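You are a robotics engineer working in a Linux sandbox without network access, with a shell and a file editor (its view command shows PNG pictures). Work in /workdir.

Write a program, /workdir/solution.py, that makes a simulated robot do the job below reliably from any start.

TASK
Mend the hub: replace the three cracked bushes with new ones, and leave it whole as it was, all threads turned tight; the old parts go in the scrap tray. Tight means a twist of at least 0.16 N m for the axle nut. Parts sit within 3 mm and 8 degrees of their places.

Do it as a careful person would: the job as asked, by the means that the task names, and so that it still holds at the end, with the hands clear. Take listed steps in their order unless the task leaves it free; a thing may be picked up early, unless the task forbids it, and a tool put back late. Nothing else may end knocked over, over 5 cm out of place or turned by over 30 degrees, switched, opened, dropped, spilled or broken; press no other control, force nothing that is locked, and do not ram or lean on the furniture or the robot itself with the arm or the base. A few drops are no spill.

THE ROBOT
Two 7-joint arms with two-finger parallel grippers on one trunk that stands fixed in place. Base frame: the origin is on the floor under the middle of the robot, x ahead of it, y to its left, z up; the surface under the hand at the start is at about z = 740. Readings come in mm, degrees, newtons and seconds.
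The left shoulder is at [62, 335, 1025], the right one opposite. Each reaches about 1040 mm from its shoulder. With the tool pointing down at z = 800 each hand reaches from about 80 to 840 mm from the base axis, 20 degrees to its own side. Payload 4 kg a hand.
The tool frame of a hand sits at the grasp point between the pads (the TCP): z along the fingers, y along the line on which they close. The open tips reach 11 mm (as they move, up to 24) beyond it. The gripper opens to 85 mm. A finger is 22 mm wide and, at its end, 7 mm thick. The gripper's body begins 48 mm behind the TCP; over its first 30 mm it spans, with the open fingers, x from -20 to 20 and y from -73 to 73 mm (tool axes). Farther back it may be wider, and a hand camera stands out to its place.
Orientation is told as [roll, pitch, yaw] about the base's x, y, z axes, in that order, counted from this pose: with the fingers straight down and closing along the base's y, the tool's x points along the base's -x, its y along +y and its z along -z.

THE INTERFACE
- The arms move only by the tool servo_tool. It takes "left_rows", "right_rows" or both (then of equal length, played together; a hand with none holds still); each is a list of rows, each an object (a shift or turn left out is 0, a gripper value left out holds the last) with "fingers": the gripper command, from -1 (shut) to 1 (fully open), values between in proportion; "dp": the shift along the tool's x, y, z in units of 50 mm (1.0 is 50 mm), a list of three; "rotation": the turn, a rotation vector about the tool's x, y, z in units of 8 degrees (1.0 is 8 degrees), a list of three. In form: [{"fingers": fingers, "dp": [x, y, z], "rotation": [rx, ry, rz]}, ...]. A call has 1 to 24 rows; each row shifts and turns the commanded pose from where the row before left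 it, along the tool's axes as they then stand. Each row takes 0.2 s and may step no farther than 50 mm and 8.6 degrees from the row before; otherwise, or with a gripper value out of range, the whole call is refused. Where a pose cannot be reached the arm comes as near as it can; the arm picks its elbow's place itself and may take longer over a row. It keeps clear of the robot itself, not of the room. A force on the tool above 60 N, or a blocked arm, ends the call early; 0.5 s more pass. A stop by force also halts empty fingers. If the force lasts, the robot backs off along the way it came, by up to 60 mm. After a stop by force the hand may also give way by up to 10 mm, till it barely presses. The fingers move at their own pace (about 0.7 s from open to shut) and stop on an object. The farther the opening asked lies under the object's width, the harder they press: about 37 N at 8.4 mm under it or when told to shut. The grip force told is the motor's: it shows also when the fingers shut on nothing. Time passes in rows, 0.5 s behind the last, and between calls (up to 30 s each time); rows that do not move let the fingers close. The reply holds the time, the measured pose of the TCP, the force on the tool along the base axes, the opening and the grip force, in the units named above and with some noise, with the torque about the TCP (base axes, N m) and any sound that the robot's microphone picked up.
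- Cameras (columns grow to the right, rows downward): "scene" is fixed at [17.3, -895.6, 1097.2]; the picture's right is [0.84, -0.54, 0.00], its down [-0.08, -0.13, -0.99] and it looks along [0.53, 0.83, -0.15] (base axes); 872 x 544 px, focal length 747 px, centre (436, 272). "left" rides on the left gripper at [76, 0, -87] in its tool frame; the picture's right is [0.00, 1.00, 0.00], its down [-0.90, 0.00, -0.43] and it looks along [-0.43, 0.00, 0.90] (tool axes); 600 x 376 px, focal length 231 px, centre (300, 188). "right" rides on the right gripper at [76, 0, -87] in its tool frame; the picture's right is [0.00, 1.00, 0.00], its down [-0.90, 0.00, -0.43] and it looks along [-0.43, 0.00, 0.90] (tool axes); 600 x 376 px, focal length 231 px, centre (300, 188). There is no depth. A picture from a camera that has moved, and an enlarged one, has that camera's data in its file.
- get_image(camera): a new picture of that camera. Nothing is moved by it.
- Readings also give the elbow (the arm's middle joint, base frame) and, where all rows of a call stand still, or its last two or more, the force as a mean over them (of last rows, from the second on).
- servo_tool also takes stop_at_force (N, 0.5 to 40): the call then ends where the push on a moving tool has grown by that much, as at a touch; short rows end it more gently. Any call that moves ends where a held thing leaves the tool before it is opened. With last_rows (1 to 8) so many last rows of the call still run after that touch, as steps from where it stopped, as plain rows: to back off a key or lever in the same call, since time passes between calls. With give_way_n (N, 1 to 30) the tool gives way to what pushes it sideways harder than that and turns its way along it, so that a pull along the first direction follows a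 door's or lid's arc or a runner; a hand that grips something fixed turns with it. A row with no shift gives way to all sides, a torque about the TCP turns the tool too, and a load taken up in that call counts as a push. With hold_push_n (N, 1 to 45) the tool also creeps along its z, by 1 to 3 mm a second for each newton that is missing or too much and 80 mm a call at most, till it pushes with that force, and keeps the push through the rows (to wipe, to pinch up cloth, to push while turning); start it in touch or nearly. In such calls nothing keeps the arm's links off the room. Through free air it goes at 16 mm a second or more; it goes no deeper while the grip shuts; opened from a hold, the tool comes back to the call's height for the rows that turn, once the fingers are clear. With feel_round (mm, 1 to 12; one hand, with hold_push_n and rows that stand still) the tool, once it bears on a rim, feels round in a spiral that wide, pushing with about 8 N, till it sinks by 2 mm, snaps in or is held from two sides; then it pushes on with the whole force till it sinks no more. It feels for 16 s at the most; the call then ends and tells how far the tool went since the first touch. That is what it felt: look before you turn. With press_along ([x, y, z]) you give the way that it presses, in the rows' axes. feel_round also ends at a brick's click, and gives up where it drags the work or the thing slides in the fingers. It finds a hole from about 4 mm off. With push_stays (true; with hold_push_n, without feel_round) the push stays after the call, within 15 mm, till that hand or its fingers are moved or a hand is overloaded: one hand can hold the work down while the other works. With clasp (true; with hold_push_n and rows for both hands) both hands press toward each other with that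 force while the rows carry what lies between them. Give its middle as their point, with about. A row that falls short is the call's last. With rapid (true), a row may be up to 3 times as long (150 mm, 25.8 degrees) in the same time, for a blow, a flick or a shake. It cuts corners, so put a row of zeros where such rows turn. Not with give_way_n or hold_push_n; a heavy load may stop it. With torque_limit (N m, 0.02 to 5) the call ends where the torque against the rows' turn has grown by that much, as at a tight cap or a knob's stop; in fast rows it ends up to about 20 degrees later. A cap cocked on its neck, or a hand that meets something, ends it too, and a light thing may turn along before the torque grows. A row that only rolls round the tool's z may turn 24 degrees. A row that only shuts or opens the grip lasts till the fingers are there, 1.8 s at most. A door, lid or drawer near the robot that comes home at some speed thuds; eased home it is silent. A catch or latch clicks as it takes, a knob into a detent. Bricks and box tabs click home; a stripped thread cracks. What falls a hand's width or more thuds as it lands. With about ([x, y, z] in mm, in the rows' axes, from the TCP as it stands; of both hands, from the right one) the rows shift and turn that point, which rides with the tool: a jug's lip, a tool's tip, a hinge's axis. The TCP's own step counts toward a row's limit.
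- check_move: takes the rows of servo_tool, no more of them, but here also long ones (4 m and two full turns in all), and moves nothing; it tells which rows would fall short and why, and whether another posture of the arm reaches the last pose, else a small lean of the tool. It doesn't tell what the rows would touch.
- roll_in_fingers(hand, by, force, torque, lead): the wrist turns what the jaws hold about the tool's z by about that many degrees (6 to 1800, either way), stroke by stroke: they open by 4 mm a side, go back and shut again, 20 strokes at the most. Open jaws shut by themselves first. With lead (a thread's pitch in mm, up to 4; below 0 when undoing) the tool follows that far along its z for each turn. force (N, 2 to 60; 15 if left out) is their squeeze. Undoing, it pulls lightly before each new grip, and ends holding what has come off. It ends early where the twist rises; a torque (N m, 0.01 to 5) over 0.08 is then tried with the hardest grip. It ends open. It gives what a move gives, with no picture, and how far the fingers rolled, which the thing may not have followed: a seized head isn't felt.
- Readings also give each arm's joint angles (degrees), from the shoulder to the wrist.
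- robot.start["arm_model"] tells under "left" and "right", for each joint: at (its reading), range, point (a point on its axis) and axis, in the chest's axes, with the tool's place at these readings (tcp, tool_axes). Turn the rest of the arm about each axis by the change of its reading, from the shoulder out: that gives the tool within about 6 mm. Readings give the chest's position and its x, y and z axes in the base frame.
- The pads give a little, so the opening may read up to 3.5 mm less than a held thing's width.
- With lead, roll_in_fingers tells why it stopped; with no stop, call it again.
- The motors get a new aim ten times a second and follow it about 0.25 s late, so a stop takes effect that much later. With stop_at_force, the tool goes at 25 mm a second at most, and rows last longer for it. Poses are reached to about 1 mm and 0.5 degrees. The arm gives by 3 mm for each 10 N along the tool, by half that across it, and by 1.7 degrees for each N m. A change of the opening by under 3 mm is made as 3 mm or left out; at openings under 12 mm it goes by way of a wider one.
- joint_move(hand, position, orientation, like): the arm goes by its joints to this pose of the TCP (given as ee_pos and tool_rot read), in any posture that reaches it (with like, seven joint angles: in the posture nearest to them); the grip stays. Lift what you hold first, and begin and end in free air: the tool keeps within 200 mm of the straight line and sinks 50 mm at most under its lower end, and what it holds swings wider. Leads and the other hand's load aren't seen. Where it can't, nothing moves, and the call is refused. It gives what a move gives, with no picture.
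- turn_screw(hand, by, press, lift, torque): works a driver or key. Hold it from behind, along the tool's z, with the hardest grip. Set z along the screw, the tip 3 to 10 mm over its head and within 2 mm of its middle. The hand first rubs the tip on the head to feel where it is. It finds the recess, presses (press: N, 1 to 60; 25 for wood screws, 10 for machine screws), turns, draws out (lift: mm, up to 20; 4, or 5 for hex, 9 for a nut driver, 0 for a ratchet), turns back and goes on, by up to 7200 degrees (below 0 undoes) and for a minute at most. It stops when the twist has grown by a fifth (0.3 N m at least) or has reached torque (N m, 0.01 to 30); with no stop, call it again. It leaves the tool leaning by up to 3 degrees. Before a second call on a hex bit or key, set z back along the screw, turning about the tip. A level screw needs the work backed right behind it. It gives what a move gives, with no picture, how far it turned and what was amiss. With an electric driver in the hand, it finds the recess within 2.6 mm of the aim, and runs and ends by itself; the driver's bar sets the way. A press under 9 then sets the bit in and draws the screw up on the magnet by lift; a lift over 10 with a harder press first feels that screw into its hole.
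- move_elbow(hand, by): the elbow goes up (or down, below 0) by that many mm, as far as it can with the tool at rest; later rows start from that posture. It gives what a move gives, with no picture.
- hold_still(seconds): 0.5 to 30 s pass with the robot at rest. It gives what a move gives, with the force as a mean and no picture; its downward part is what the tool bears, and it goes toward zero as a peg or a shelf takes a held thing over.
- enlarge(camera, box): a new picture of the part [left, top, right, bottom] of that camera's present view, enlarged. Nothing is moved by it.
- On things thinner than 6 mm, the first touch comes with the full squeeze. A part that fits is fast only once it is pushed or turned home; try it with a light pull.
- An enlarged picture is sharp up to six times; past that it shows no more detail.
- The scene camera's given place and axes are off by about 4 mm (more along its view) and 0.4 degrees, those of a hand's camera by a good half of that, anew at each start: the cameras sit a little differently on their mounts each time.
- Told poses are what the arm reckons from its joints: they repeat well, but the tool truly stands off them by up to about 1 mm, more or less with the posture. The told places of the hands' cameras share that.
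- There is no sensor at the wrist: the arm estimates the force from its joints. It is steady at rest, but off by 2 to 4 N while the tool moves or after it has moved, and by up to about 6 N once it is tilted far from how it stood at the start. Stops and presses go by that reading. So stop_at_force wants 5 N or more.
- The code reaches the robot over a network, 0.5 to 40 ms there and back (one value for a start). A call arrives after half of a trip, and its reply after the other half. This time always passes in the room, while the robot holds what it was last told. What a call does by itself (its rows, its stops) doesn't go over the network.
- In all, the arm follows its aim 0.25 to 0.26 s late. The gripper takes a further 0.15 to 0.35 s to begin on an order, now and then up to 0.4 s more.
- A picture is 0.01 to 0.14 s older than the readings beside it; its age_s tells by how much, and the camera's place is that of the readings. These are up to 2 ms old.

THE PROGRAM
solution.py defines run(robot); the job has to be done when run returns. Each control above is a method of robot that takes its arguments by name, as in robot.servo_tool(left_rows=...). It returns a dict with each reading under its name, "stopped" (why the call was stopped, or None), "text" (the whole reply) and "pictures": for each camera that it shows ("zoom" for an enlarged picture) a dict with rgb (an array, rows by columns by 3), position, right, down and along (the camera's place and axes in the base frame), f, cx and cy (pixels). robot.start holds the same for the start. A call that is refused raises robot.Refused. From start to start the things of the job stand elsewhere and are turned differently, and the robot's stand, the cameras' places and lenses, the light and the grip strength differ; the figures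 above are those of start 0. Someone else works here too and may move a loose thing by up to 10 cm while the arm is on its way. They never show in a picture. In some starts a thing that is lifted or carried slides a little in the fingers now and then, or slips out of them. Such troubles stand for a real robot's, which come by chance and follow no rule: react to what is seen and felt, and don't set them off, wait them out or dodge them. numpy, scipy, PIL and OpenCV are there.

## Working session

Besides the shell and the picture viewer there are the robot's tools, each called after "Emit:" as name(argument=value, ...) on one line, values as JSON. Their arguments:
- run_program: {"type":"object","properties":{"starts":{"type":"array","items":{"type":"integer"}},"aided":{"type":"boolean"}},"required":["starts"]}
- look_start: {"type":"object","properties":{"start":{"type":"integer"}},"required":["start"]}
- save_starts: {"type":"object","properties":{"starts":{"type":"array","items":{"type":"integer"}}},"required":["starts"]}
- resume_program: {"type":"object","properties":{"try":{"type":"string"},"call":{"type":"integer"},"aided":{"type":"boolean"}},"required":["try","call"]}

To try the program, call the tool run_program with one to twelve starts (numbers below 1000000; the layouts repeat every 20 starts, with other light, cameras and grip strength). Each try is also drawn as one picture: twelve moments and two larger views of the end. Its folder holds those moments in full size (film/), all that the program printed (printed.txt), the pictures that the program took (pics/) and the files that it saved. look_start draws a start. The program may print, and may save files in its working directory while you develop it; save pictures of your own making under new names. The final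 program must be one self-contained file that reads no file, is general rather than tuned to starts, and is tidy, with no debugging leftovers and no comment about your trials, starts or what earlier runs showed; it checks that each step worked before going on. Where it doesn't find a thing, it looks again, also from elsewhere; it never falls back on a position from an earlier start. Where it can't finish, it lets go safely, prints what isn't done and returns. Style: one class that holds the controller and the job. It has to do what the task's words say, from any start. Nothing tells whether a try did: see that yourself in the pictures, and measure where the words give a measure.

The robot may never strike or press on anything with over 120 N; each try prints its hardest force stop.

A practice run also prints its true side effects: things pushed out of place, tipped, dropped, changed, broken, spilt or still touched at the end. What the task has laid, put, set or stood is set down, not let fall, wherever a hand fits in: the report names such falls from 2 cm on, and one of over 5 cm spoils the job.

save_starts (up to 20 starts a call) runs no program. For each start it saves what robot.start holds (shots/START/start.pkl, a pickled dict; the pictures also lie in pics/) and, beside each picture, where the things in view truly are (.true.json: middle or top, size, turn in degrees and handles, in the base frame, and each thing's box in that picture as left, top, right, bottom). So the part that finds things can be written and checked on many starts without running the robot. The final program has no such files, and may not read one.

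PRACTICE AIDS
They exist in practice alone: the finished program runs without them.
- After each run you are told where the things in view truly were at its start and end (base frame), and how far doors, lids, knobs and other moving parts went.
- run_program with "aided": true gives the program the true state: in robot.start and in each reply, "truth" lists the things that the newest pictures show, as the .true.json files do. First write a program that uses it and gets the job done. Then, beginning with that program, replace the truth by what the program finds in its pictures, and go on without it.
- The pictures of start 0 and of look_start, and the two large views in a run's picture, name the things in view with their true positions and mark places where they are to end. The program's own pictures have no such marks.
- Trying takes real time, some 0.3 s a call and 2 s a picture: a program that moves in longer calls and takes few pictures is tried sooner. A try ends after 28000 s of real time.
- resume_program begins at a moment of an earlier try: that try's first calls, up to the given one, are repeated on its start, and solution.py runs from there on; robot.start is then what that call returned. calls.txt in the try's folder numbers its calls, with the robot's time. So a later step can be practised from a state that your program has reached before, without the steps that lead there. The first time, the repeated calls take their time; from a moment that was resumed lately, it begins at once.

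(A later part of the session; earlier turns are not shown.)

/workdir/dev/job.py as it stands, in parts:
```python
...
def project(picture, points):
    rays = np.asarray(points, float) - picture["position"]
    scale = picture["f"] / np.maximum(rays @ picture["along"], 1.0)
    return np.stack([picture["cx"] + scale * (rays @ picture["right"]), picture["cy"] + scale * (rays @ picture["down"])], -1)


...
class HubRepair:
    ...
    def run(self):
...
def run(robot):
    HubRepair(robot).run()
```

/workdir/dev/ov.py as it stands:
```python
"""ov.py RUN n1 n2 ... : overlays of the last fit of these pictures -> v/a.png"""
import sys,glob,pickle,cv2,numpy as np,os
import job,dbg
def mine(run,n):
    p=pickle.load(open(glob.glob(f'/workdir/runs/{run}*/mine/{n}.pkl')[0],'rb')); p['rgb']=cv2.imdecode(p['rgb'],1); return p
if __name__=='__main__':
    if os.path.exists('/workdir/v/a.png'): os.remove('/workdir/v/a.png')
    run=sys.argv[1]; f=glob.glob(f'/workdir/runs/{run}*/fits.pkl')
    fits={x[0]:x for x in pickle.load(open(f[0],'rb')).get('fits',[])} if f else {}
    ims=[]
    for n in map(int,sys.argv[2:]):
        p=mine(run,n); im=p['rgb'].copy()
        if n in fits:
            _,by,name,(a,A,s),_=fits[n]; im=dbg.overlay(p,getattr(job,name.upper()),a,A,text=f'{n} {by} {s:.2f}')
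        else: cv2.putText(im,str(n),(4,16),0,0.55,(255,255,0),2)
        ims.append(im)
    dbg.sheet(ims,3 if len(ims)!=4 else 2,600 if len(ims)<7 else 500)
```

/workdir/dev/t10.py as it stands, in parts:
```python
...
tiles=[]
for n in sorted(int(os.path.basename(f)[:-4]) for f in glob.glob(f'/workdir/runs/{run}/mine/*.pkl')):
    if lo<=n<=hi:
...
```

Emit:
run_program(starts=[120,121,122,125,127,129,133,135,138,139], aided=true)

```text
start 120: the program ran to its end; ended at 724 s after 421 calls; force stops 0; side effects: none; picture: runs/034_start120/film.png
truly, at the start (base frame, mm): damper bush middle [487.0, 70.0, 765.0], turned -179.0 degrees; damper bush middle [460.0, -26.0, 765.0], turned -30.0 degrees; damper bush middle [559.0, -257.0, 765.0], turned -97.0 degrees; damper bush middle [424.0, -224.0, 825.0], turned -90.0 degrees; sprocket carrier middle [453.0, -195.0, 844.0], turned -90.0 degrees; axle collar middle [453.0, -195.0, 876.0], turned -90.0 degrees; thick washer middle [453.0, -195.0, 886.0], turned -90.0 degrees; axle nut middle [453.0, -195.0, 894.0], turned -90.0 degrees; scrap top [378.0, -7.0, 756.0], turned -89.0 degrees; rear hub middle [453.0, -195.0, 828.0], turned -90.0 degrees; scrap tray middle [378.0, -7.0, 767.0], turned -89.0 degrees; rear hub board middle [428.0, -195.0, 750.0], turned -90.0 degrees
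truly, at the end (base frame, mm): damper bush middle [482.0, -166.0, 825.0], turned -139.0 degrees; damper bush middle [482.0, -224.0, 825.0], turned -75.0 degrees; damper bush middle [424.0, -165.0, 825.0], turned -98.0 degrees; damper bush middle [424.0, -223.0, 825.0], turned -90.0 degrees; sprocket carrier middle [453.0, -195.0, 844.0], turned -91.0 degrees; axle collar middle [453.0, -194.0, 876.0], turned -75.0 degrees; thick washer middle [454.0, -195.0, 886.0], turned -90.0 degrees; axle nut middle [453.0, -195.0, 894.0], turned 119.0 degrees; cracked bush middle [378.0, -5.0, 769.0], turned -120.0 degrees; cracked bush middle [379.0, -41.0, 769.0], turned -45.0 degrees; cracked bush middle [378.0, 30.0, 769.0], turned 139.0 degrees; scrap top [378.0, -5.0, 756.0], turned -89.0 degrees; rear hub middle [453.0, -195.0, 828.0], turned -90.0 degrees; rear hub board middle [428.0, -195.0, 750.0], turned -90.0 degrees; scrap tray middle [378.0, -5.0, 767.0], turned -89.0 degrees; rear hub leaflet middle [750.0, -211.0, 873.0], turned -81.0 degrees
Trying to scrap cracked bush 2: the cracked bush left the fingers (injected) # 151
Trying to tighten the nut: the nut left the fingers (injected) # 369
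The hub is mended. # 421
end call 421 t 723.6 real 810 # 421

start 121: the program ran to its end; ended at 806 s after 713 calls; force stops 0; side effects: none; picture: runs/034_start121/film.png
truly, at the start (base frame, mm): damper bush middle [473.0, 73.0, 765.0], turned 53.0 degrees; damper bush middle [445.0, 131.0, 765.0], turned 138.0 degrees; damper bush middle [342.0, -101.0, 765.0], turned 66.0 degrees; sprocket carrier middle [453.0, -145.0, 844.0], turned -90.0 degrees; axle collar middle [453.0, -145.0, 876.0], turned -90.0 degrees; thick washer middle [453.0, -145.0, 886.0], turned -90.0 degrees; axle nut middle [453.0, -145.0, 894.0], turned -90.0 degrees; scrap top [333.0, 50.0, 756.0], turned -90.0 degrees; scrap tray middle [333.0, 50.0, 767.0], turned -90.0 degrees; rear hub middle [453.0, -145.0, 828.0], turned -90.0 degrees; rear hub board middle [428.0, -145.0, 750.0], turned -90.0 degrees; rear hub leaflet middle [710.0, -108.0, 873.0], turned -91.0 degrees; blue work shirt middle [732.0, 316.0, 788.0], its own corners (two of the hem, then the upper outer ends) [[726.0, 410.0, 748.0], [751.0, 305.0, 746.0], [603.0, 398.0, 756.0], [794.0, 384.0, 745.0]], the middle of its top edge [697.0, 205.0, 748.0], 12% lying open; orange washing basket middle [710.0, 308.0, 782.0], turned -91.0 degrees
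truly, at the end (base frame, mm): damper bush middle [424.0, -116.0, 825.0], turned -8.0 degrees; damper bush middle [482.0, -175.0, 825.0], turned 168.0 degrees; damper bush middle [482.0, -117.0, 825.0], turned -8.0 degrees; sprocket carrier middle [453.0, -145.0, 844.0], turned -90.0 degrees; axle collar middle [513.0, -205.0, 777.0], turned 86.0 degrees; thick washer middle [440.0, 12.0, 754.0], turned -90.0 degrees; axle nut middle [318.0, -63.0, 758.0], turned 125.0 degrees; cracked bush middle [332.0, 49.0, 769.0], turned -135.0 degrees; cracked bush middle [334.0, 86.0, 769.0], turned -45.0 degrees; cracked bush middle [333.0, 13.0, 769.0], turned -120.0 degrees; scrap top [333.0, 50.0, 756.0], turned -90.0 degrees; rear hub middle [453.0, -145.0, 828.0], turned -90.0 degrees; rear hub board middle [428.0, -145.0, 750.0], turned -90.0 degrees; scrap tray middle [333.0, 50.0, 767.0], turned -90.0 degrees; rear hub leaflet middle [710.0, -108.0, 873.0], turned -91.0 degrees
Trying to fit new bush 2: the new bush left the fingers (injected) # 229
Trying to put the collar back: the collar left the fingers # 316
Trying to put the collar back: the collar is not to be found # 400
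Trying to put the collar back: the collar is not to be found # 478
Trying to put the collar back: the collar is not to be found # 556
Trying to put the collar back: the collar is not to be found # 634
Trying to put the collar back: the collar is not to be found # 712
Not done: put the collar back; put the washer back; tighten the nut; see cracked bush 1 in the tray; see cracked bush 2 in the tray; see cracked bush 3 in the tray # 713
end call 713 t 806.4 real 1027 # 713

start 122: the program ran to its end; ended at 323 s after 204 calls; force stops 0; side effects: none; picture: runs/034_start122/film.png
truly, at the start (base frame, mm): damper bush middle [514.0, 161.0, 753.0], turned 132.0 degrees; damper bush middle [571.0, 78.0, 765.0], turned -46.0 degrees; damper bush middle [556.0, -24.0, 765.0], turned -36.0 degrees; sprocket carrier middle [503.0, -145.0, 844.0], turned -90.0 degrees; axle collar middle [503.0, -145.0, 876.0], turned -90.0 degrees; thick washer middle [503.0, -145.0, 886.0], turned -90.0 degrees; axle nut middle [503.0, -145.0, 894.0], turned -90.0 degrees; cracked bush middle [532.0, -116.0, 825.0], turned -90.0 degrees; cracked bush middle [474.0, -116.0, 825.0], turned -90.0 degrees; scrap top [408.0, 5.0, 756.0], turned -7.0 degrees; rear hub middle [503.0, -145.0, 828.0], turned -90.0 degrees; rear hub board middle [478.0, -145.0, 750.0], turned -90.0 degrees; scrap tray middle [408.0, 5.0, 767.0], turned -7.0 degrees; rear hub leaflet middle [803.0, -186.0, 873.0], turned -101.0 degrees
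truly, at the end (base frame, mm): damper bush middle [514.0, 161.0, 753.0], turned 132.0 degrees; damper bush middle [571.0, 78.0, 765.0], turned -46.0 degrees; damper bush middle [556.0, -24.0, 765.0], turned -36.0 degrees; damper bush middle [474.0, -175.0, 825.0], turned -90.0 degrees; sprocket carrier middle [541.0, -342.0, 776.0], turned -90.0 degrees; axle collar middle [353.0, -99.0, 760.0], turned -91.0 degrees; thick washer middle [428.0, -383.0, 754.0], turned -105.0 degrees; axle nut middle [438.0, -278.0, 758.0], turned 123.0 degrees; cracked bush middle [427.0, -324.0, 765.0], turned -90.0 degrees; cracked bush middle [372.0, 8.0, 769.0], turned -135.0 degrees; cracked bush middle [435.0, 1.0, 769.0], turned -37.0 degrees; scrap top [408.0, 5.0, 756.0], turned -7.0 degrees; rear hub middle [503.0, -146.0, 828.0], turned -90.0 degrees; rear hub board middle [478.0, -145.0, 750.0], turned -90.0 degrees; scrap tray middle [408.0, 5.0, 767.0], turned -7.0 degrees; rear hub leaflet middle [803.0, -186.0, 873.0], turned -101.0 degrees
Trying to take the carrier off: the carrier left the fingers (injected) # 111
Trying to scrap cracked bush 2: the cracked bush left the fingers (injected) # 163
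Trying to scrap cracked bush 3: there is no free spot for the cracked bush # 194
Trying to scrap cracked bush 3: there is no free spot for the cracked bush # 194
Trying to scrap cracked bush 3: there is no free spot for the cracked bush # 194
Trying to scrap cracked bush 3: there is no free spot for the cracked bush # 194
Trying to scrap cracked bush 3: there is no free spot for the cracked bush # 194
Trying to scrap cracked bush 3: there is no free spot for the cracked bush # 194
Not done: scrap cracked bush 3; fit new bush 1; fit new bush 2; fit new bush 3; put the carrier back; put the collar back; put the washer back; tighten the nut; see cracked bush 1 in the tray; see cracked bush 2 in the tray; see cracked bush 3 in the tray # 204
end call 204 t 322.7 real 348 # 204

start 125: the program ran to its end; ended at 370 s after 294 calls; force stops 0; side effects: none; picture: runs/034_start125/film.png
truly, at the start (base frame, mm): damper bush middle [503.0, 188.0, 765.0], turned 94.0 degrees; damper bush middle [497.0, 267.0, 754.0], turned 5.0 degrees; damper bush middle [584.0, 263.0, 754.0], turned 1.0 degrees; sprocket carrier middle [503.0, -45.0, 844.0], turned -90.0 degrees; axle collar middle [503.0, -45.0, 876.0], turned -90.0 degrees; thick washer middle [503.0, -45.0, 886.0], turned -90.0 degrees; axle nut middle [503.0, -45.0, 894.0], turned -90.0 degrees; scrap top [383.0, 150.0, 756.0], turned -90.0 degrees; rear hub middle [503.0, -45.0, 828.0], turned -90.0 degrees; scrap tray middle [383.0, 150.0, 767.0], turned -90.0 degrees
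truly, at the end (base frame, mm): damper bush middle [503.0, 188.0, 765.0], turned 94.0 degrees; damper bush middle [497.0, 267.0, 754.0], turned 5.0 degrees; damper bush middle [584.0, 263.0, 754.0], turned 1.0 degrees; damper bush middle [475.0, -74.0, 825.0], turned -90.0 degrees; sprocket carrier middle [526.0, -146.0, 809.0], turned -111.0 degrees; axle collar middle [423.0, -249.0, 760.0], turned -105.0 degrees; thick washer middle [415.0, -185.0, 754.0], turned -90.0 degrees; axle nut middle [376.0, -140.0, 758.0], turned 148.0 degrees; cracked bush middle [533.0, -74.0, 825.0], turned -90.0 degrees; cracked bush middle [533.0, -16.0, 825.0], turned -90.0 degrees; cracked bush middle [475.0, -16.0, 825.0], turned -90.0 degrees; scrap top [383.0, 150.0, 756.0], turned -90.0 degrees; rear hub middle [504.0, -45.0, 828.0], turned -90.0 degrees; rear hub board middle [478.0, -45.0, 750.0], turned -90.0 degrees; scrap tray middle [383.0, 150.0, 767.0], turned -90.0 degrees; rear hub leaflet middle [770.0, 42.0, 873.0], turned -95.0 degrees
Trying to take the carrier off: the carrier left the fingers (injected) # 110
Trying to take the carrier off: the carrier is not to be found # 149
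Trying to take the carrier off: the carrier is not to be found # 185
Trying to take the carrier off: the carrier is not to be found # 221
Trying to take the carrier off: the carrier is not to be found # 257
Trying to take the carrier off: the carrier is not to be found # 293
Not done: take the carrier off; inspect the bushes; scrap cracked bush 1; scrap cracked bush 2; scrap cracked bush 3; fit new bush 1; fit new bush 2; fit new bush 3; put the carrier back; put the collar back; put the washer back; tighten the nut; see cracked bush 1 in the tray; see cracked bush 2 in the tray; see cracked bush 3 in the tray # 294
end call 294 t 370.0 real 516 # 294

start 127: the program ran to its end; ended at 756 s after 467 calls; force stops 0; side effects: none; picture: runs/034_start127/film.png
truly, at the start (base frame, mm): damper bush middle [579.0, -164.0, 765.0], turned -158.0 degrees; damper bush middle [539.0, -70.0, 765.0], turned -46.0 degrees; damper bush middle [461.0, 113.0, 754.0], turned 178.0 degrees; sprocket carrier middle [453.0, -195.0, 844.0], turned -90.0 degrees; axle collar middle [453.0, -195.0, 876.0], turned -90.0 degrees; thick washer middle [453.0, -195.0, 886.0], turned -90.0 degrees; axle nut middle [453.0, -195.0, 894.0], turned -90.0 degrees; scrap top [333.0, 0.0, 756.0], turned -90.0 degrees; rear hub middle [453.0, -195.0, 828.0], turned -90.0 degrees; rear hub board middle [428.0, -195.0, 750.0], turned -90.0 degrees; scrap tray middle [333.0, 0.0, 767.0], turned -90.0 degrees
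truly, at the end (base frame, mm): damper bush middle [424.0, -166.0, 825.0], turned 172.0 degrees; damper bush middle [483.0, -166.0, 825.0], turned -11.0 degrees; damper bush middle [483.0, -224.0, 825.0], turned -83.0 degrees; sprocket carrier middle [453.0, -195.0, 844.0], turned -90.0 degrees; axle collar middle [454.0, -195.0, 876.0], turned -119.0 degrees; thick washer middle [454.0, -195.0, 886.0], turned -60.0 degrees; axle nut middle [454.0, -196.0, 894.0], turned 65.0 degrees; cracked bush middle [333.0, -1.0, 769.0], turned -135.0 degrees; cracked bush middle [332.0, 38.0, 769.0], turned -44.0 degrees; cracked bush middle [333.0, -36.0, 769.0], turned -135.0 degrees; scrap top [333.0, 0.0, 756.0], turned -90.0 degrees; rear hub middle [454.0, -196.0, 828.0], turned -90.0 degrees; rear hub board middle [428.0, -195.0, 750.0], turned -90.0 degrees; scrap tray middle [333.0, 0.0, 767.0], turned -90.0 degrees; rear hub leaflet middle [742.0, -137.0, 873.0], turned -96.0 degrees
Trying to undo the nut: the nut left the fingers (injected) # 51
Trying to scrap cracked bush 1: the cracked bush left the fingers (injected) # 154
Trying to put the carrier back: the carrier left the fingers (injected) # 335
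Trying to put the washer back: the washer left the fingers (injected) # 397
The hub is mended. # 467
end call 467 t 756.3 real 793 # 467

start 129: the program ran to its end; ended at 302 s after 189 calls; force stops 0; side effects: none; picture: runs/034_start129/film.png
truly, at the start (base frame, mm): damper bush middle [572.0, 91.0, 765.0], turned 47.0 degrees; damper bush middle [602.0, 197.0, 765.0], turned -168.0 degrees; damper bush middle [611.0, -116.0, 765.0], turned 119.0 degrees; sprocket carrier middle [503.0, -45.0, 844.0], turned -90.0 degrees; axle collar middle [503.0, -45.0, 876.0], turned -90.0 degrees; thick washer middle [503.0, -45.0, 886.0], turned -90.0 degrees; axle nut middle [503.0, -45.0, 894.0], turned -90.0 degrees; cracked bush middle [532.0, -16.0, 825.0], turned -90.0 degrees; cracked bush middle [474.0, -16.0, 825.0], turned -90.0 degrees; scrap top [417.0, 125.0, 756.0], turned 127.0 degrees; rear hub middle [503.0, -45.0, 828.0], turned -90.0 degrees; rear hub board middle [478.0, -45.0, 750.0], turned -90.0 degrees; scrap tray middle [417.0, 125.0, 767.0], turned 127.0 degrees
truly, at the end (base frame, mm): damper bush middle [572.0, 91.0, 765.0], turned 47.0 degrees; damper bush middle [602.0, 197.0, 765.0], turned -168.0 degrees; damper bush middle [611.0, -116.0, 765.0], turned 119.0 degrees; damper bush middle [474.0, -74.0, 825.0], turned -90.0 degrees; sprocket carrier middle [542.0, -244.0, 776.0], turned -105.0 degrees; axle collar middle [425.0, -253.0, 760.0], turned -105.0 degrees; thick washer middle [417.0, -189.0, 754.0], turned -90.0 degrees; axle nut middle [378.0, -144.0, 758.0], turned 148.0 degrees; cracked bush middle [531.0, -75.0, 833.0], turned -88.0 degrees; cracked bush middle [395.0, 155.0,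 769.0], turned -15.0 degrees; cracked bush middle [439.0, 96.0, 769.0], turned -90.0 degrees; scrap top [417.0, 125.0, 756.0], turned 127.0 degrees; rear hub middle [503.0, -45.0, 828.0], turned -90.0 degrees; rear hub board middle [478.0, -45.0, 750.0], turned -90.0 degrees; scrap tray middle [417.0, 125.0, 767.0], turned 127.0 degrees; rear hub leaflet middle [773.0, -21.0, 873.0], turned -90.0 degrees
Trying to scrap cracked bush 2: the cracked bush left the fingers (injected) # 147
Trying to scrap cracked bush 3: the cracked bush left the fingers (injected) # 177
Trying to scrap cracked bush 3: there is no room to grasp the cracked bush # 179
Trying to scrap cracked bush 3: there is no room to grasp the cracked bush # 182
Trying to scrap cracked bush 3: there is no room to grasp the cracked bush # 184
Trying to scrap cracked bush 3: there is no room to grasp the cracked bush # 186
Trying to scrap cracked bush 3: there is no room to grasp the cracked bush # 188
Not done: scrap cracked bush 3; fit new bush 1; fit new bush 2; fit new bush 3; put the carrier back; put the collar back; put the washer back; tighten the nut; see cracked bush 1 in the tray; see cracked bush 2 in the tray; see cracked bush 3 in the tray # 189
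end call 189 t 301.6 real 322 # 189

start 133: the program ran to its end; ended at 212 s after 130 calls; force stops 0; side effects: none; picture: runs/034_start133/film.png
truly, at the start (base frame, mm): damper bush middle [423.0, 131.0, 765.0], turned -112.0 degrees; damper bush middle [497.0, 216.0, 754.0], turned 1.0 degrees; damper bush middle [460.0, 18.0, 765.0], turned -43.0 degrees; sprocket carrier middle [453.0, -95.0, 844.0], turned -90.0 degrees; axle collar middle [453.0, -95.0, 876.0], turned -90.0 degrees; thick washer middle [453.0, -95.0, 886.0], turned -90.0 degrees; axle nut middle [453.0, -95.0, 894.0], turned -90.0 degrees; cracked bush middle [482.0, -66.0, 825.0], turned -90.0 degrees; cracked bush middle [424.0, -66.0, 825.0], turned -90.0 degrees; scrap top [333.0, 100.0, 756.0], turned -90.0 degrees; rear hub middle [453.0, -95.0, 828.0], turned -90.0 degrees; scrap tray middle [333.0, 100.0, 767.0], turned -90.0 degrees; rear hub board middle [428.0, -95.0, 750.0], turned -90.0 degrees
truly, at the end (base frame, mm): damper bush middle [423.0, 131.0, 765.0], turned -112.0 degrees; damper bush middle [497.0, 216.0, 754.0], turned 1.0 degrees; damper bush middle [460.0, 18.0, 765.0], turned -43.0 degrees; sprocket carrier middle [453.0, -95.0, 844.0], turned -90.0 degrees; axle collar middle [453.0, -95.0, 876.0], turned -90.0 degrees; thick washer middle [419.0, -79.0, 853.0], turned -98.0 degrees; axle nut middle [337.0, -59.0, 758.0], turned 156.0 degrees; cracked bush middle [482.0, -66.0, 825.0], turned -90.0 degrees; cracked bush middle [424.0, -66.0, 825.0], turned -90.0 degrees; scrap top [333.0, 100.0, 756.0], turned -90.0 degrees; rear hub middle [453.0, -95.0, 828.0], turned -90.0 degrees; rear hub board middle [428.0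, -95.0, 750.0], turned -90.0 degrees; scrap tray middle [333.0, 100.0, 767.0], turned -90.0 degrees; rear hub leaflet middle [722.0, -85.0, 873.0], turned -91.0 degrees
Trying to lay the nut aside: the nut left the fingers (injected) # 52
Trying to lay the washer aside: the washer left the fingers (injected) # 81
Trying to lay the washer aside: there is no room to grasp the washer # 121
Trying to lay the washer aside: there is no room to grasp the washer # 123
Trying to lay the washer aside: there is no room to grasp the washer # 125
Trying to lay the washer aside: there is no room to grasp the washer # 127
Trying to lay the washer aside: there is no room to grasp the washer # 129
Not done: lay the washer aside; lay the collar aside; take the carrier off; inspect the bushes; scrap cracked bush 1; scrap cracked bush 2; scrap cracked bush 3; fit new bush 1; fit new bush 2; fit new bush 3; put the carrier back; put the collar back; put the washer back; tighten the nut; see cracked bush 1 in the tray; see cracked bush 2 in the tray; see cracked bush 3 in the tray # 130
end call 130 t 212.1 real 265 # 130

start 135: the program ran to its end; ended at 262 s after 273 calls; force stops 0; side effects: none; picture: runs/034_start135/film.png
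truly, at the start (base frame, mm): damper bush middle [692.0, 162.0, 754.0], turned 0.0 degrees; damper bush middle [721.0, -178.0, 765.0], turned -160.0 degrees; damper bush middle [633.0, 151.0, 753.0], turned 74.0 degrees; sprocket carrier middle [603.0, -145.0, 844.0], turned -90.0 degrees; axle collar middle [603.0, -145.0, 876.0], turned -90.0 degrees; thick washer middle [603.0, -145.0, 886.0], turned -90.0 degrees; axle nut middle [603.0, -145.0, 894.0], turned -90.0 degrees; scrap top [507.0, 32.0, 756.0], turned -38.0 degrees; rear hub middle [603.0, -145.0, 828.0], turned -90.0 degrees; scrap tray middle [507.0, 32.0, 767.0], turned -38.0 degrees; rear hub board middle [578.0, -145.0, 750.0], turned -90.0 degrees
truly, at the end (base frame, mm): damper bush middle [692.0, 162.0, 754.0], turned 0.0 degrees; damper bush middle [721.0, -179.0, 765.0], turned -160.0 degrees; damper bush middle [633.0, 151.0, 753.0], turned 74.0 degrees; sprocket carrier middle [603.0, -146.0, 844.0], turned -90.0 degrees; axle collar middle [603.0, -146.0, 876.0], turned -90.0 degrees; thick washer middle [573.0, -177.0, 854.0], turned -95.0 degrees; axle nut middle [457.0, -256.0, 758.0], turned 134.0 degrees; scrap top [507.0, 32.0, 756.0], turned -38.0 degrees; rear hub middle [603.0, -146.0, 828.0], turned -90.0 degrees; rear hub board middle [578.0, -145.0, 750.0], turned -90.0 degrees; scrap tray middle [507.0, 32.0, 767.0], turned -38.0 degrees; rear hub leaflet middle [872.0, -60.0, 873.0], turned -93.0 degrees
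Trying to lay the washer aside: the washer left the fingers (injected) # 72
Trying to lay the washer aside: the washer is not to be found # 112
Trying to lay the washer aside: the washer is not to be found # 153
Trying to lay the washer aside: the washer is not to be found # 194
Trying to lay the washer aside: the washer is not to be found # 232
Trying to lay the washer aside: the washer is not to be found # 272
Not done: lay the washer aside; lay the collar aside; take the carrier off; inspect the bushes; scrap cracked bush 1; scrap cracked bush 2; scrap cracked bush 3; fit new bush 1; fit new bush 2; fit new bush 3; put the carrier back; put the collar back; put the washer back; tighten the nut; see cracked bush 1 in the tray; see cracked bush 2 in the tray; see cracked bush 3 in the tray # 273
end call 273 t 261.8 real 385 # 273

start 138: the program ran to its end; ended at 751 s after 452 calls; force stops 0; side effects: none; picture: runs/034_start138/film.png
truly, at the start (base frame, mm): damper bush middle [607.0, 91.0, 765.0], turned -14.0 degrees; damper bush middle [490.0, 164.0, 754.0], turned 179.0 degrees; damper bush middle [580.0, 165.0, 754.0], turned 179.0 degrees; sprocket carrier middle [503.0, -145.0, 844.0], turned -90.0 degrees; axle collar middle [503.0, -145.0, 876.0], turned -90.0 degrees; thick washer middle [503.0, -145.0, 886.0], turned -90.0 degrees; axle nut middle [503.0, -145.0, 894.0], turned -90.0 degrees; scrap top [383.0, 50.0, 756.0], turned -90.0 degrees; scrap tray middle [383.0, 50.0, 767.0], turned -90.0 degrees; rear hub middle [503.0, -145.0, 828.0], turned -90.0 degrees
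truly, at the end (base frame, mm): damper bush middle [532.0, -117.0, 825.0], turned 46.0 degrees; damper bush middle [474.0, -116.0, 825.0], turned -14.0 degrees; damper bush middle [533.0, -175.0, 825.0], turned -129.0 degrees; sprocket carrier middle [504.0, -145.0, 844.0], turned -90.0 degrees; axle collar middle [503.0, -145.0, 876.0], turned -91.0 degrees; thick washer middle [504.0, -145.0, 886.0], turned -103.0 degrees; axle nut middle [503.0, -146.0, 894.0], turned 92.0 degrees; cracked bush middle [383.0, 49.0, 769.0], turned -138.0 degrees; cracked bush middle [383.0, 86.0, 769.0], turned -45.0 degrees; cracked bush middle [383.0, 14.0, 769.0], turned -120.0 degrees; scrap top [384.0, 50.0, 756.0], turned -90.0 degrees; rear hub middle [503.0, -146.0, 828.0], turned -90.0 degrees; rear hub board middle [478.0, -146.0, 750.0], turned -90.0 degrees; scrap tray middle [384.0, 50.0, 767.0], turned -90.0 degrees; rear hub leaflet middle [778.0, -62.0, 873.0], turned -97.0 degrees
Trying to lay the washer aside: the washer left the fingers (injected) # 67
Trying to lay the collar aside: the collar left the fingers (injected) # 94
Trying to scrap cracked bush 3: the cracked bush left the fingers (injected) # 189
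Trying to fit new bush 2: the new bush left the fingers (injected) # 285
The hub is mended. # 452
end call 452 t 751.4 real 770 # 452

start 139: the program ran to its end; ended at 787 s after 399 calls; force stops 0; side effects: none; picture: runs/034_start139/film.png
truly, at the start (base frame, mm): damper bush middle [431.0, 204.0, 754.0], turned -2.0 degrees; damper bush middle [537.0, 23.0, 765.0], turned 145.0 degrees; damper bush middle [584.0, -12.0, 765.0], turned 180.0 degrees; sprocket carrier middle [453.0, -95.0, 844.0], turned -90.0 degrees; axle collar middle [453.0, -95.0, 876.0], turned -90.0 degrees; thick washer middle [453.0, -95.0, 886.0], turned -90.0 degrees; axle nut middle [453.0, -95.0, 894.0], turned -90.0 degrees; scrap top [333.0, 100.0, 756.0], turned -90.0 degrees; rear hub middle [453.0, -95.0, 828.0], turned -90.0 degrees; rear hub board middle [428.0, -95.0, 750.0], turned -90.0 degrees; scrap tray middle [333.0, 100.0, 767.0], turned -90.0 degrees
truly, at the end (base frame, mm): damper bush middle [482.0, -124.0, 825.0], turned 81.0 degrees; damper bush middle [424.0, -66.0, 825.0], turned 55.0 degrees; damper bush middle [482.0, -67.0, 825.0], turned 75.0 degrees; sprocket carrier middle [453.0, -95.0, 844.0], turned -90.0 degrees; axle collar middle [453.0, -95.0, 876.0], turned 33.0 degrees; thick washer middle [453.0, -95.0, 886.0], turned -75.0 degrees; axle nut middle [453.0, -95.0, 894.0], turned 130.0 degrees; cracked bush middle [334.0, 100.0, 769.0], turned -135.0 degrees; cracked bush middle [333.0, 64.0, 769.0], turned -45.0 degrees; cracked bush middle [330.0, 139.0, 769.0], turned -120.0 degrees; scrap top [333.0, 100.0, 756.0], turned -90.0 degrees; rear hub middle [453.0, -95.0, 828.0], turned -90.0 degrees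; rear hub board middle [428.0, -95.0, 750.0], turned -90.0 degrees; scrap tray middle [333.0, 100.0, 767.0], turned -90.0 degrees; rear hub leaflet middle [751.0, -114.0, 873.0], turned -95.0 degrees
Trying to lay the collar aside: the collar left the fingers (injected) # 88
Trying to put the washer back: the washer left the fingers (injected) # 339
The hub is mended. # 399
end call 399 t 787.1 real 850 # 399
```

```bash
cd /workdir/dev && for r in 121 122 125 129 133 135; do echo "--- $r"; grep -n -A14 "DROP\|left the fingers$" ../runs/034_start$r/dev.txt | grep -v "fit#" | tail -14 | cut -c1-260; done; grep -h -B2 EMPTY ../runs/034_*/dev.txt | grep "fit#\|EMPTY" | cut -c1-130 | head -40
```

```text
--- 121
137-    spot#240 bush [([369.0, -3.0, 769.0], 0, 0.38, 0.47), ([364.0, 69.0, 770.0], 90, 0.37, 0.52), ([371.0, 104.0, 770.0], 90, 0.32, 0.46), ([367.0, 17.0, 769.0], 0, 0.3, 0.5)]
138-    spot#241 bush [([462.0, 32.0, 765.0], 0, 1.0, 0.04), ([440.0, 2.0, 765.0], 0, 0.66, 0.02), ([439.0, 157.0, 754.0], 90, 0.63, 0.06), ([462.0, 50.0, 766.0], 90, 0.37, 0.04)]
140-      measure#242 sightings new bush [478.1, -117.5, 839.0] NONE | err [-2.9, -0.5, 14.0] ttilt 0
--
184:Trying to put the collar back: the collar left the fingers
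186-      measure#319 hover_over collar [452.0, -145.5, 876.0] NONE | err [-61.0, 59.5, 99.0] ttilt 90
188-      measure#323 hover_over collar [557.1, -242.4, 760.0] NONE | err [44.1, -37.4, -17.0] ttilt 90
190-    spot#327 collar [([272.0, -371.0, 763.0], 90, 0.38, 0.01), ([289.0, -349.0, 763.0], 90, 0.37, 0.22), ([257.0, -376.0, 751.0], 90, 0.31, 0.02), ([284.0, -306.0, 763.0], 90, 0.3, 0.15)]
191-    spot#328 collar []
192-    spot#329 collar [([423.0, -118.0, 856.0], 0, 0.72, 0.03), ([423.0, -173.0, 856.0], 0, 0.65, 0.02), ([383.0, -228.0, 763.0], 90, 0.4, 0.25), ([411.0, -185.0, 859.0], 90, 0.31, 0.01), ([423.0, -150.0, 859.0], 90, 0.31, 0.03)]
193-    spot#330 collar [([481.0, -118.0, 856.0], 0, 0.69, 0.02), ([478.0, -173.0, 856.0], 0, 0.56, 0.02), ([461.0, -173.0, 859.0], 90, 0.42, 0.02), ([450.0, -93.0, 856.0], 0, 0.39, 0.03), ([431.0, -173.0, 859.0], 90, 0.36, 0.01), ([506.0, -145.0, 856.0], 0, 0
194-    spot#331 collar [([374.0, -1.0, 767.0], 90, 0.53, 0.45), ([374.0, 79.0, 767.0], 90, 0.46, 0.51), ([372.0, 17.0, 767.0], 90, 0.46, 0.51), ([296.0, 61.0, 767.0], 90, 0.38, 0.49), ([372.0, 59.0, 767.0], 90, 0.38, 0.55), ([369.0, 92.0, 764.0], 0, 0.34, 0.4
195-    spot#332 collar [([437.0, 5.0, 760.0], 0, 0.51, 0.03), ([576.0, 256.0, 751.0], 90, 0.42, 0.69), ([460.0, 12.0, 763.0], 90, 0.32, 0.21)]
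197-      measure#333 sightings collar [422.6, -117.9, 855.5] NONE | err [-90.4, 87.1, 78.5] ttilt 90
--- 122
75-    touch#125 in set_down dz 5.7 F [0.7, 0.0, -4.3]
77-      measure#129 hover_over carrier [539.5, -342.1, 776.0] tilt 0 even 0.84 | err [-1.5, -0.1, 0.0] ttilt 0
78-== 7 inspect the bushes call 129 t 226.8 real 257
79-== 8 scrap cracked bush 1 call 131 t 231.1 real 260
81-      measure#133 hover_over cracked bush [530.3, -116.8, 824.6] tilt 0 even 0.79 | err [-1.7, -0.8, -0.4] ttilt 0
--
93:  DROP cracked bush [466.0, -92.5, 899.2] width 0.0
94-Trying to scrap cracked bush 2: the cracked bush left the fingers (injected)
96-      measure#166 hover_over cracked bush [470.7, -117.3, 836.8] tilt 90 even 0.62 | err [-4.3, 2.7, 1.8] ttilt 46
100-      hold [0.6, -0.0, 20.1] pitch 9.7 -> [0.1, -0.6, 20.1] pitch 19.2
101-    touch#180 in set_down dz 11.6 F [0.6, 1.5, 3.2]
103-      measure#184 hover_over cracked bush [433.3, 0.7, 768.3] tilt 1 even 0.85 | err [-1.7, -0.3, -0.7] ttilt 0
105-== 10 scrap cracked bush 3 call 185 t 291.5 real 326
107-      measure#189 hover_over cracked bush [530.2, -174.7, 824.7] tilt 0 even 0.75 | err [-1.8, 0.3, -0.3] ttilt 0
--- 125
67:  DROP carrier [526.1, -152.7, 956.8] width 0.0
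68-Trying to take the carrier off: the carrier left the fingers (injected)
70-      measure#112 hover_over carrier [504.6, -44.0, 844.2] NONE | err [-21.4, 102.0, 35.2] ttilt 49
72-    spot#116 carrier []
73-    spot#117 carrier []
74-    spot#118 carrier []
75-    spot#119 carrier []
76-    spot#120 carrier []
77-    spot#121 carrier []
78-    spot#123 carrier []
79-    spot#124 carrier []
80-    spot#125 carrier []
81-    spot#126 carrier []
--- 129
91-    touch#163 in set_down dz 5.0 F [0.2, -0.3, 0.5]
93-      measure#167 hover_over cracked bush [438.9, 96.5, 769.0] tilt 0 even 0.82 | err [-0.1, 0.5, 0.0] ttilt 0
95-== 10 scrap cracked bush 3 call 168 t 270.9 real 289
97-      measure#171 hover_over cracked bush [532.3, -73.0, 824.4] tilt 0 even 0.73 | err [0.3, 1.0, -0.6] ttilt 0
98:  DROP cracked bush [532.9, -73.2, 885.5] width 0.0
99-Trying to scrap cracked bush 3: the cracked bush left the fingers (injected)
101-      measure#179 hover_over cracked bush [530.1, -74.0, 831.7] tilt 14 even 0.71 | err [-0.9, 1.0, -1.3] ttilt 14
102-Trying to scrap cracked bush 3: there is no room to grasp the cracked bush
104-      measure#182 hover_over cracked bush [530.2, -74.9, 831.8] tilt 14 even 0.79 | err [-0.8, 0.1, -1.2] ttilt 14
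105-Trying to scrap cracked bush 3: there is no room to grasp the cracked bush
107-      measure#184 hover_over cracked bush [530.6, -75.3, 831.7] tilt 14 even 0.79 | err [-0.4, -0.3, -1.3] ttilt 14
108-Trying to scrap cracked bush 3: there is no room to grasp the cracked bush
110-      measure#186 hover_over cracked bush [530.2, -75.1, 831.9] tilt 14 even 0.80 | err [-0.8, -0.1, -1.1] ttilt 14
111-Trying to scrap cracked bush 3: there is no room to grasp the cracked bush
--- 133
50-      measure#63 sightings nut [334.7, -58.7, 754.3] tilt 23 even 0.88 | err [-2.3, 0.3, -3.7] ttilt 0
52-      measure#64 sightings nut [404.6, -51.4, 859.8] NONE | err [67.6, 7.6, 101.8] ttilt 0
--
70:  DROP washer [408.3, -74.3, 920.5] width 0.0
71-Trying to lay the washer aside: the washer left the fingers (injected)
73-      measure#83 hover_over washer [452.5, -95.9, 885.8] NONE | err [33.5, -16.9, 32.8] ttilt 16
75-    spot#86 washer []
76-    spot#87 washer []
77-    spot#88 washer [([420.0, -79.0, 849.0], 0, 0.83, -0.01), ([280.0, -69.0, 754.0], 0, 0.32, 0.24)]
78-    spot#89 washer []
79-    spot#90 washer []
80-    spot#91 washer []
82-      measure#92 sightings washer [418.9, -79.9, 849.2] tilt 0 even 0.83 | err [-0.1, -0.9, -3.8] ttilt 16
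84-      measure#94 hover_over washer [418.9, -79.9, 849.2] NONE | err [-0.1, -0.9, -3.8] ttilt 16
--- 135
51:  DROP washer [551.4, -201.7, 922.9] width 0.0
52-Trying to lay the washer aside: the washer left the fingers (injected)
54-      measure#74 hover_over washer [603.7, -145.6, 885.5] NONE | err [30.7, 31.4, 31.5] ttilt 21
56-    spot#78 washer []
57-    spot#79 washer []
58-    spot#80 washer []
59-    spot#81 washer []
60-    spot#82 washer [([505.0, -5.0, 758.0], 0, 0.36, 0.52)]
61-    spot#83 washer []
62-    spot#85 washer []
63-    spot#86 washer []
64-    spot#87 washer []
65-    spot#88 washer []
    fit#213 measure bush [484.3, -164.4, 817.5] d [1.5, 0.8, -7.5] yaw 0.0 tilt 0.0 score 0.35 | true-err [60.3, 59.6, -7.5] tyaw 
  EMPTY False
    fit#217 measure bush [424.1, -163.3, 817.8] d [-0.7, 1.7, -7.2] yaw 0.0 tilt 0.0 score 0.39 | true-err [0.1, 60.7, -7.2] tyaw 
  EMPTY False
    fit#221 measure bush [484.2, -223.8, 817.6] d [1.5, -0.6, -7.4] yaw 0.0 tilt 0.0 score 0.33 | true-err [60.2, 0.2, -7.4] tyaw 
  EMPTY False
    fit#188 measure bush [481.8, -115.5, 817.3] d [1.0, 1.0, -7.7] yaw 0.0 tilt 0.0 score 0.32 | true-err [139.8, -14.5, 52.3] tya
  EMPTY False
    fit#192 measure bush [422.0, -115.0, 817.3] d [-0.9, 1.7, -7.7] yaw 0.0 tilt 0.0 score 0.37 | true-err [-2.0, 59.0, -7.7] tyaw
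  EMPTY False
    fit#196 measure bush [481.9, -174.7, 816.9] d [0.8, -0.2, -8.1] yaw 0.0 tilt 0.0 score 0.35 | true-err [57.9, -0.7, -8.1] tyaw
  EMPTY False
    fit#223 measure bush [484.8, -167.4, 816.4] d [1.4, -0.0, -8.6] yaw 0.0 tilt 0.0 score 0.33 | true-err [-94.2, -3.4, 51.4] tya
  EMPTY False
    fit#227 measure bush [425.5, -166.5, 816.9] d [-0.0, 1.1, -8.1] yaw 0.0 tilt 0.0 score 0.34 | true-err [-113.5, -96.5, 51.9] t
  EMPTY False
    fit#231 measure bush [484.7, -226.4, 816.4] d [1.0, -1.0, -8.6] yaw 0.0 tilt 0.0 score 0.36 | true-err [-94.3, -62.4, 51.4] ty
  EMPTY False
    fit#228 measure bush [533.0, -116.9, 816.9] d [1.2, 0.4, -8.1] yaw 0.0 tilt 0.0 score 0.29 | true-err [150.0, -130.9, 47.9] ty
  EMPTY False
    fit#232 measure bush [473.6, -116.4, 817.2] d [-0.3, 1.1, -7.8] yaw 0.0 tilt 0.0 score 0.36 | true-err [90.6, -130.4, 48.2] ty
  EMPTY False
    fit#236 measure bush [533.4, -176.1, 817.1] d [1.4, -0.7, -7.9] yaw 0.0 tilt 0.0 score 0.35 | true-err [150.4, -190.1, 48.1] t
  EMPTY False
    fit#202 measure bush [482.5, -66.3, 817.8] d [1.6, 0.1, -7.2] yaw 0.0 tilt 0.0 score 0.33 | true-err [-54.5, -89.3, 52.8] tyaw
  EMPTY False
    fit#206 measure bush [422.0, -65.8, 816.8] d [-0.9, 0.4, -8.2] yaw 0.0 tilt 0.0 score 0.30 | true-err [-115.0, -88.8, 51.8] ty
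  EMPTY False
    fit#210 measure bush [481.4, -125.1, 817.3] d [0.8, -0.7, -7.7] yaw 0.0 tilt 0.0 score 0.34 | true-err [-102.6, -113.1, 52.3] 
  EMPTY False
```

```bash
cd /workdir/dev && cat > t17.py <<'EOF'
"""crops of pictures that show a place: RUN lo hi (x,y,z) [half]"""
import ov,sys,glob,os,cv2,numpy as np
from job import *
def crops(run,lo,hi,place,half=45,count=6):
    tiles=[]; seen=[]
    for n in sorted(int(os.path.basename(f)[:-4]) for f in glob.glob(f'/workdir/runs/{run}/mine/*.pkl')):
        if lo<=n<=hi:
            p=ov.mine(run,n); u,v=project(p,np.array(place,float)).astype(int)
            key=(tuple(np.round(p['position']/20)),round(p['f']/300))
            if 20<u<580 and 20<v<356 and key not in seen and p['f']>400:
                seen.append(key); h=int(half*p['f']/np.linalg.norm(p['position']-place))
                im=cv2.copyMakeBorder(p['rgb'],h,h,h,h,0)[v:v+2*h,u:u+2*h]; im=cv2.resize(im,(280,280),interpolation=cv2.INTER_CUBIC).copy()
                cv2.putText(im,f'{run[9:]} {n}',(3,16),0,0.6,(255,255,0),2); tiles.append(im)
    return np.hstack((tiles+[np.zeros((280,280,3),np.uint8)]*count)[:count])
if __name__=='__main__':
    cv2.imwrite('/workdir/v/a.png',np.vstack([crops(*eval(a)) for a in sys.argv[1:]])[...,::-1])
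EOF
python3 t17.py "'034_start121',316,400,(513,-205,777)" "'034_start125',110,150,(526,-146,809),120" "'034_start129',177,190,(531,-75,833),30" "'034_start133',81,130,(419,-79,853),35" "'034_start135',72,112,(573,-177,854),35"
```

```text
(no output)
```

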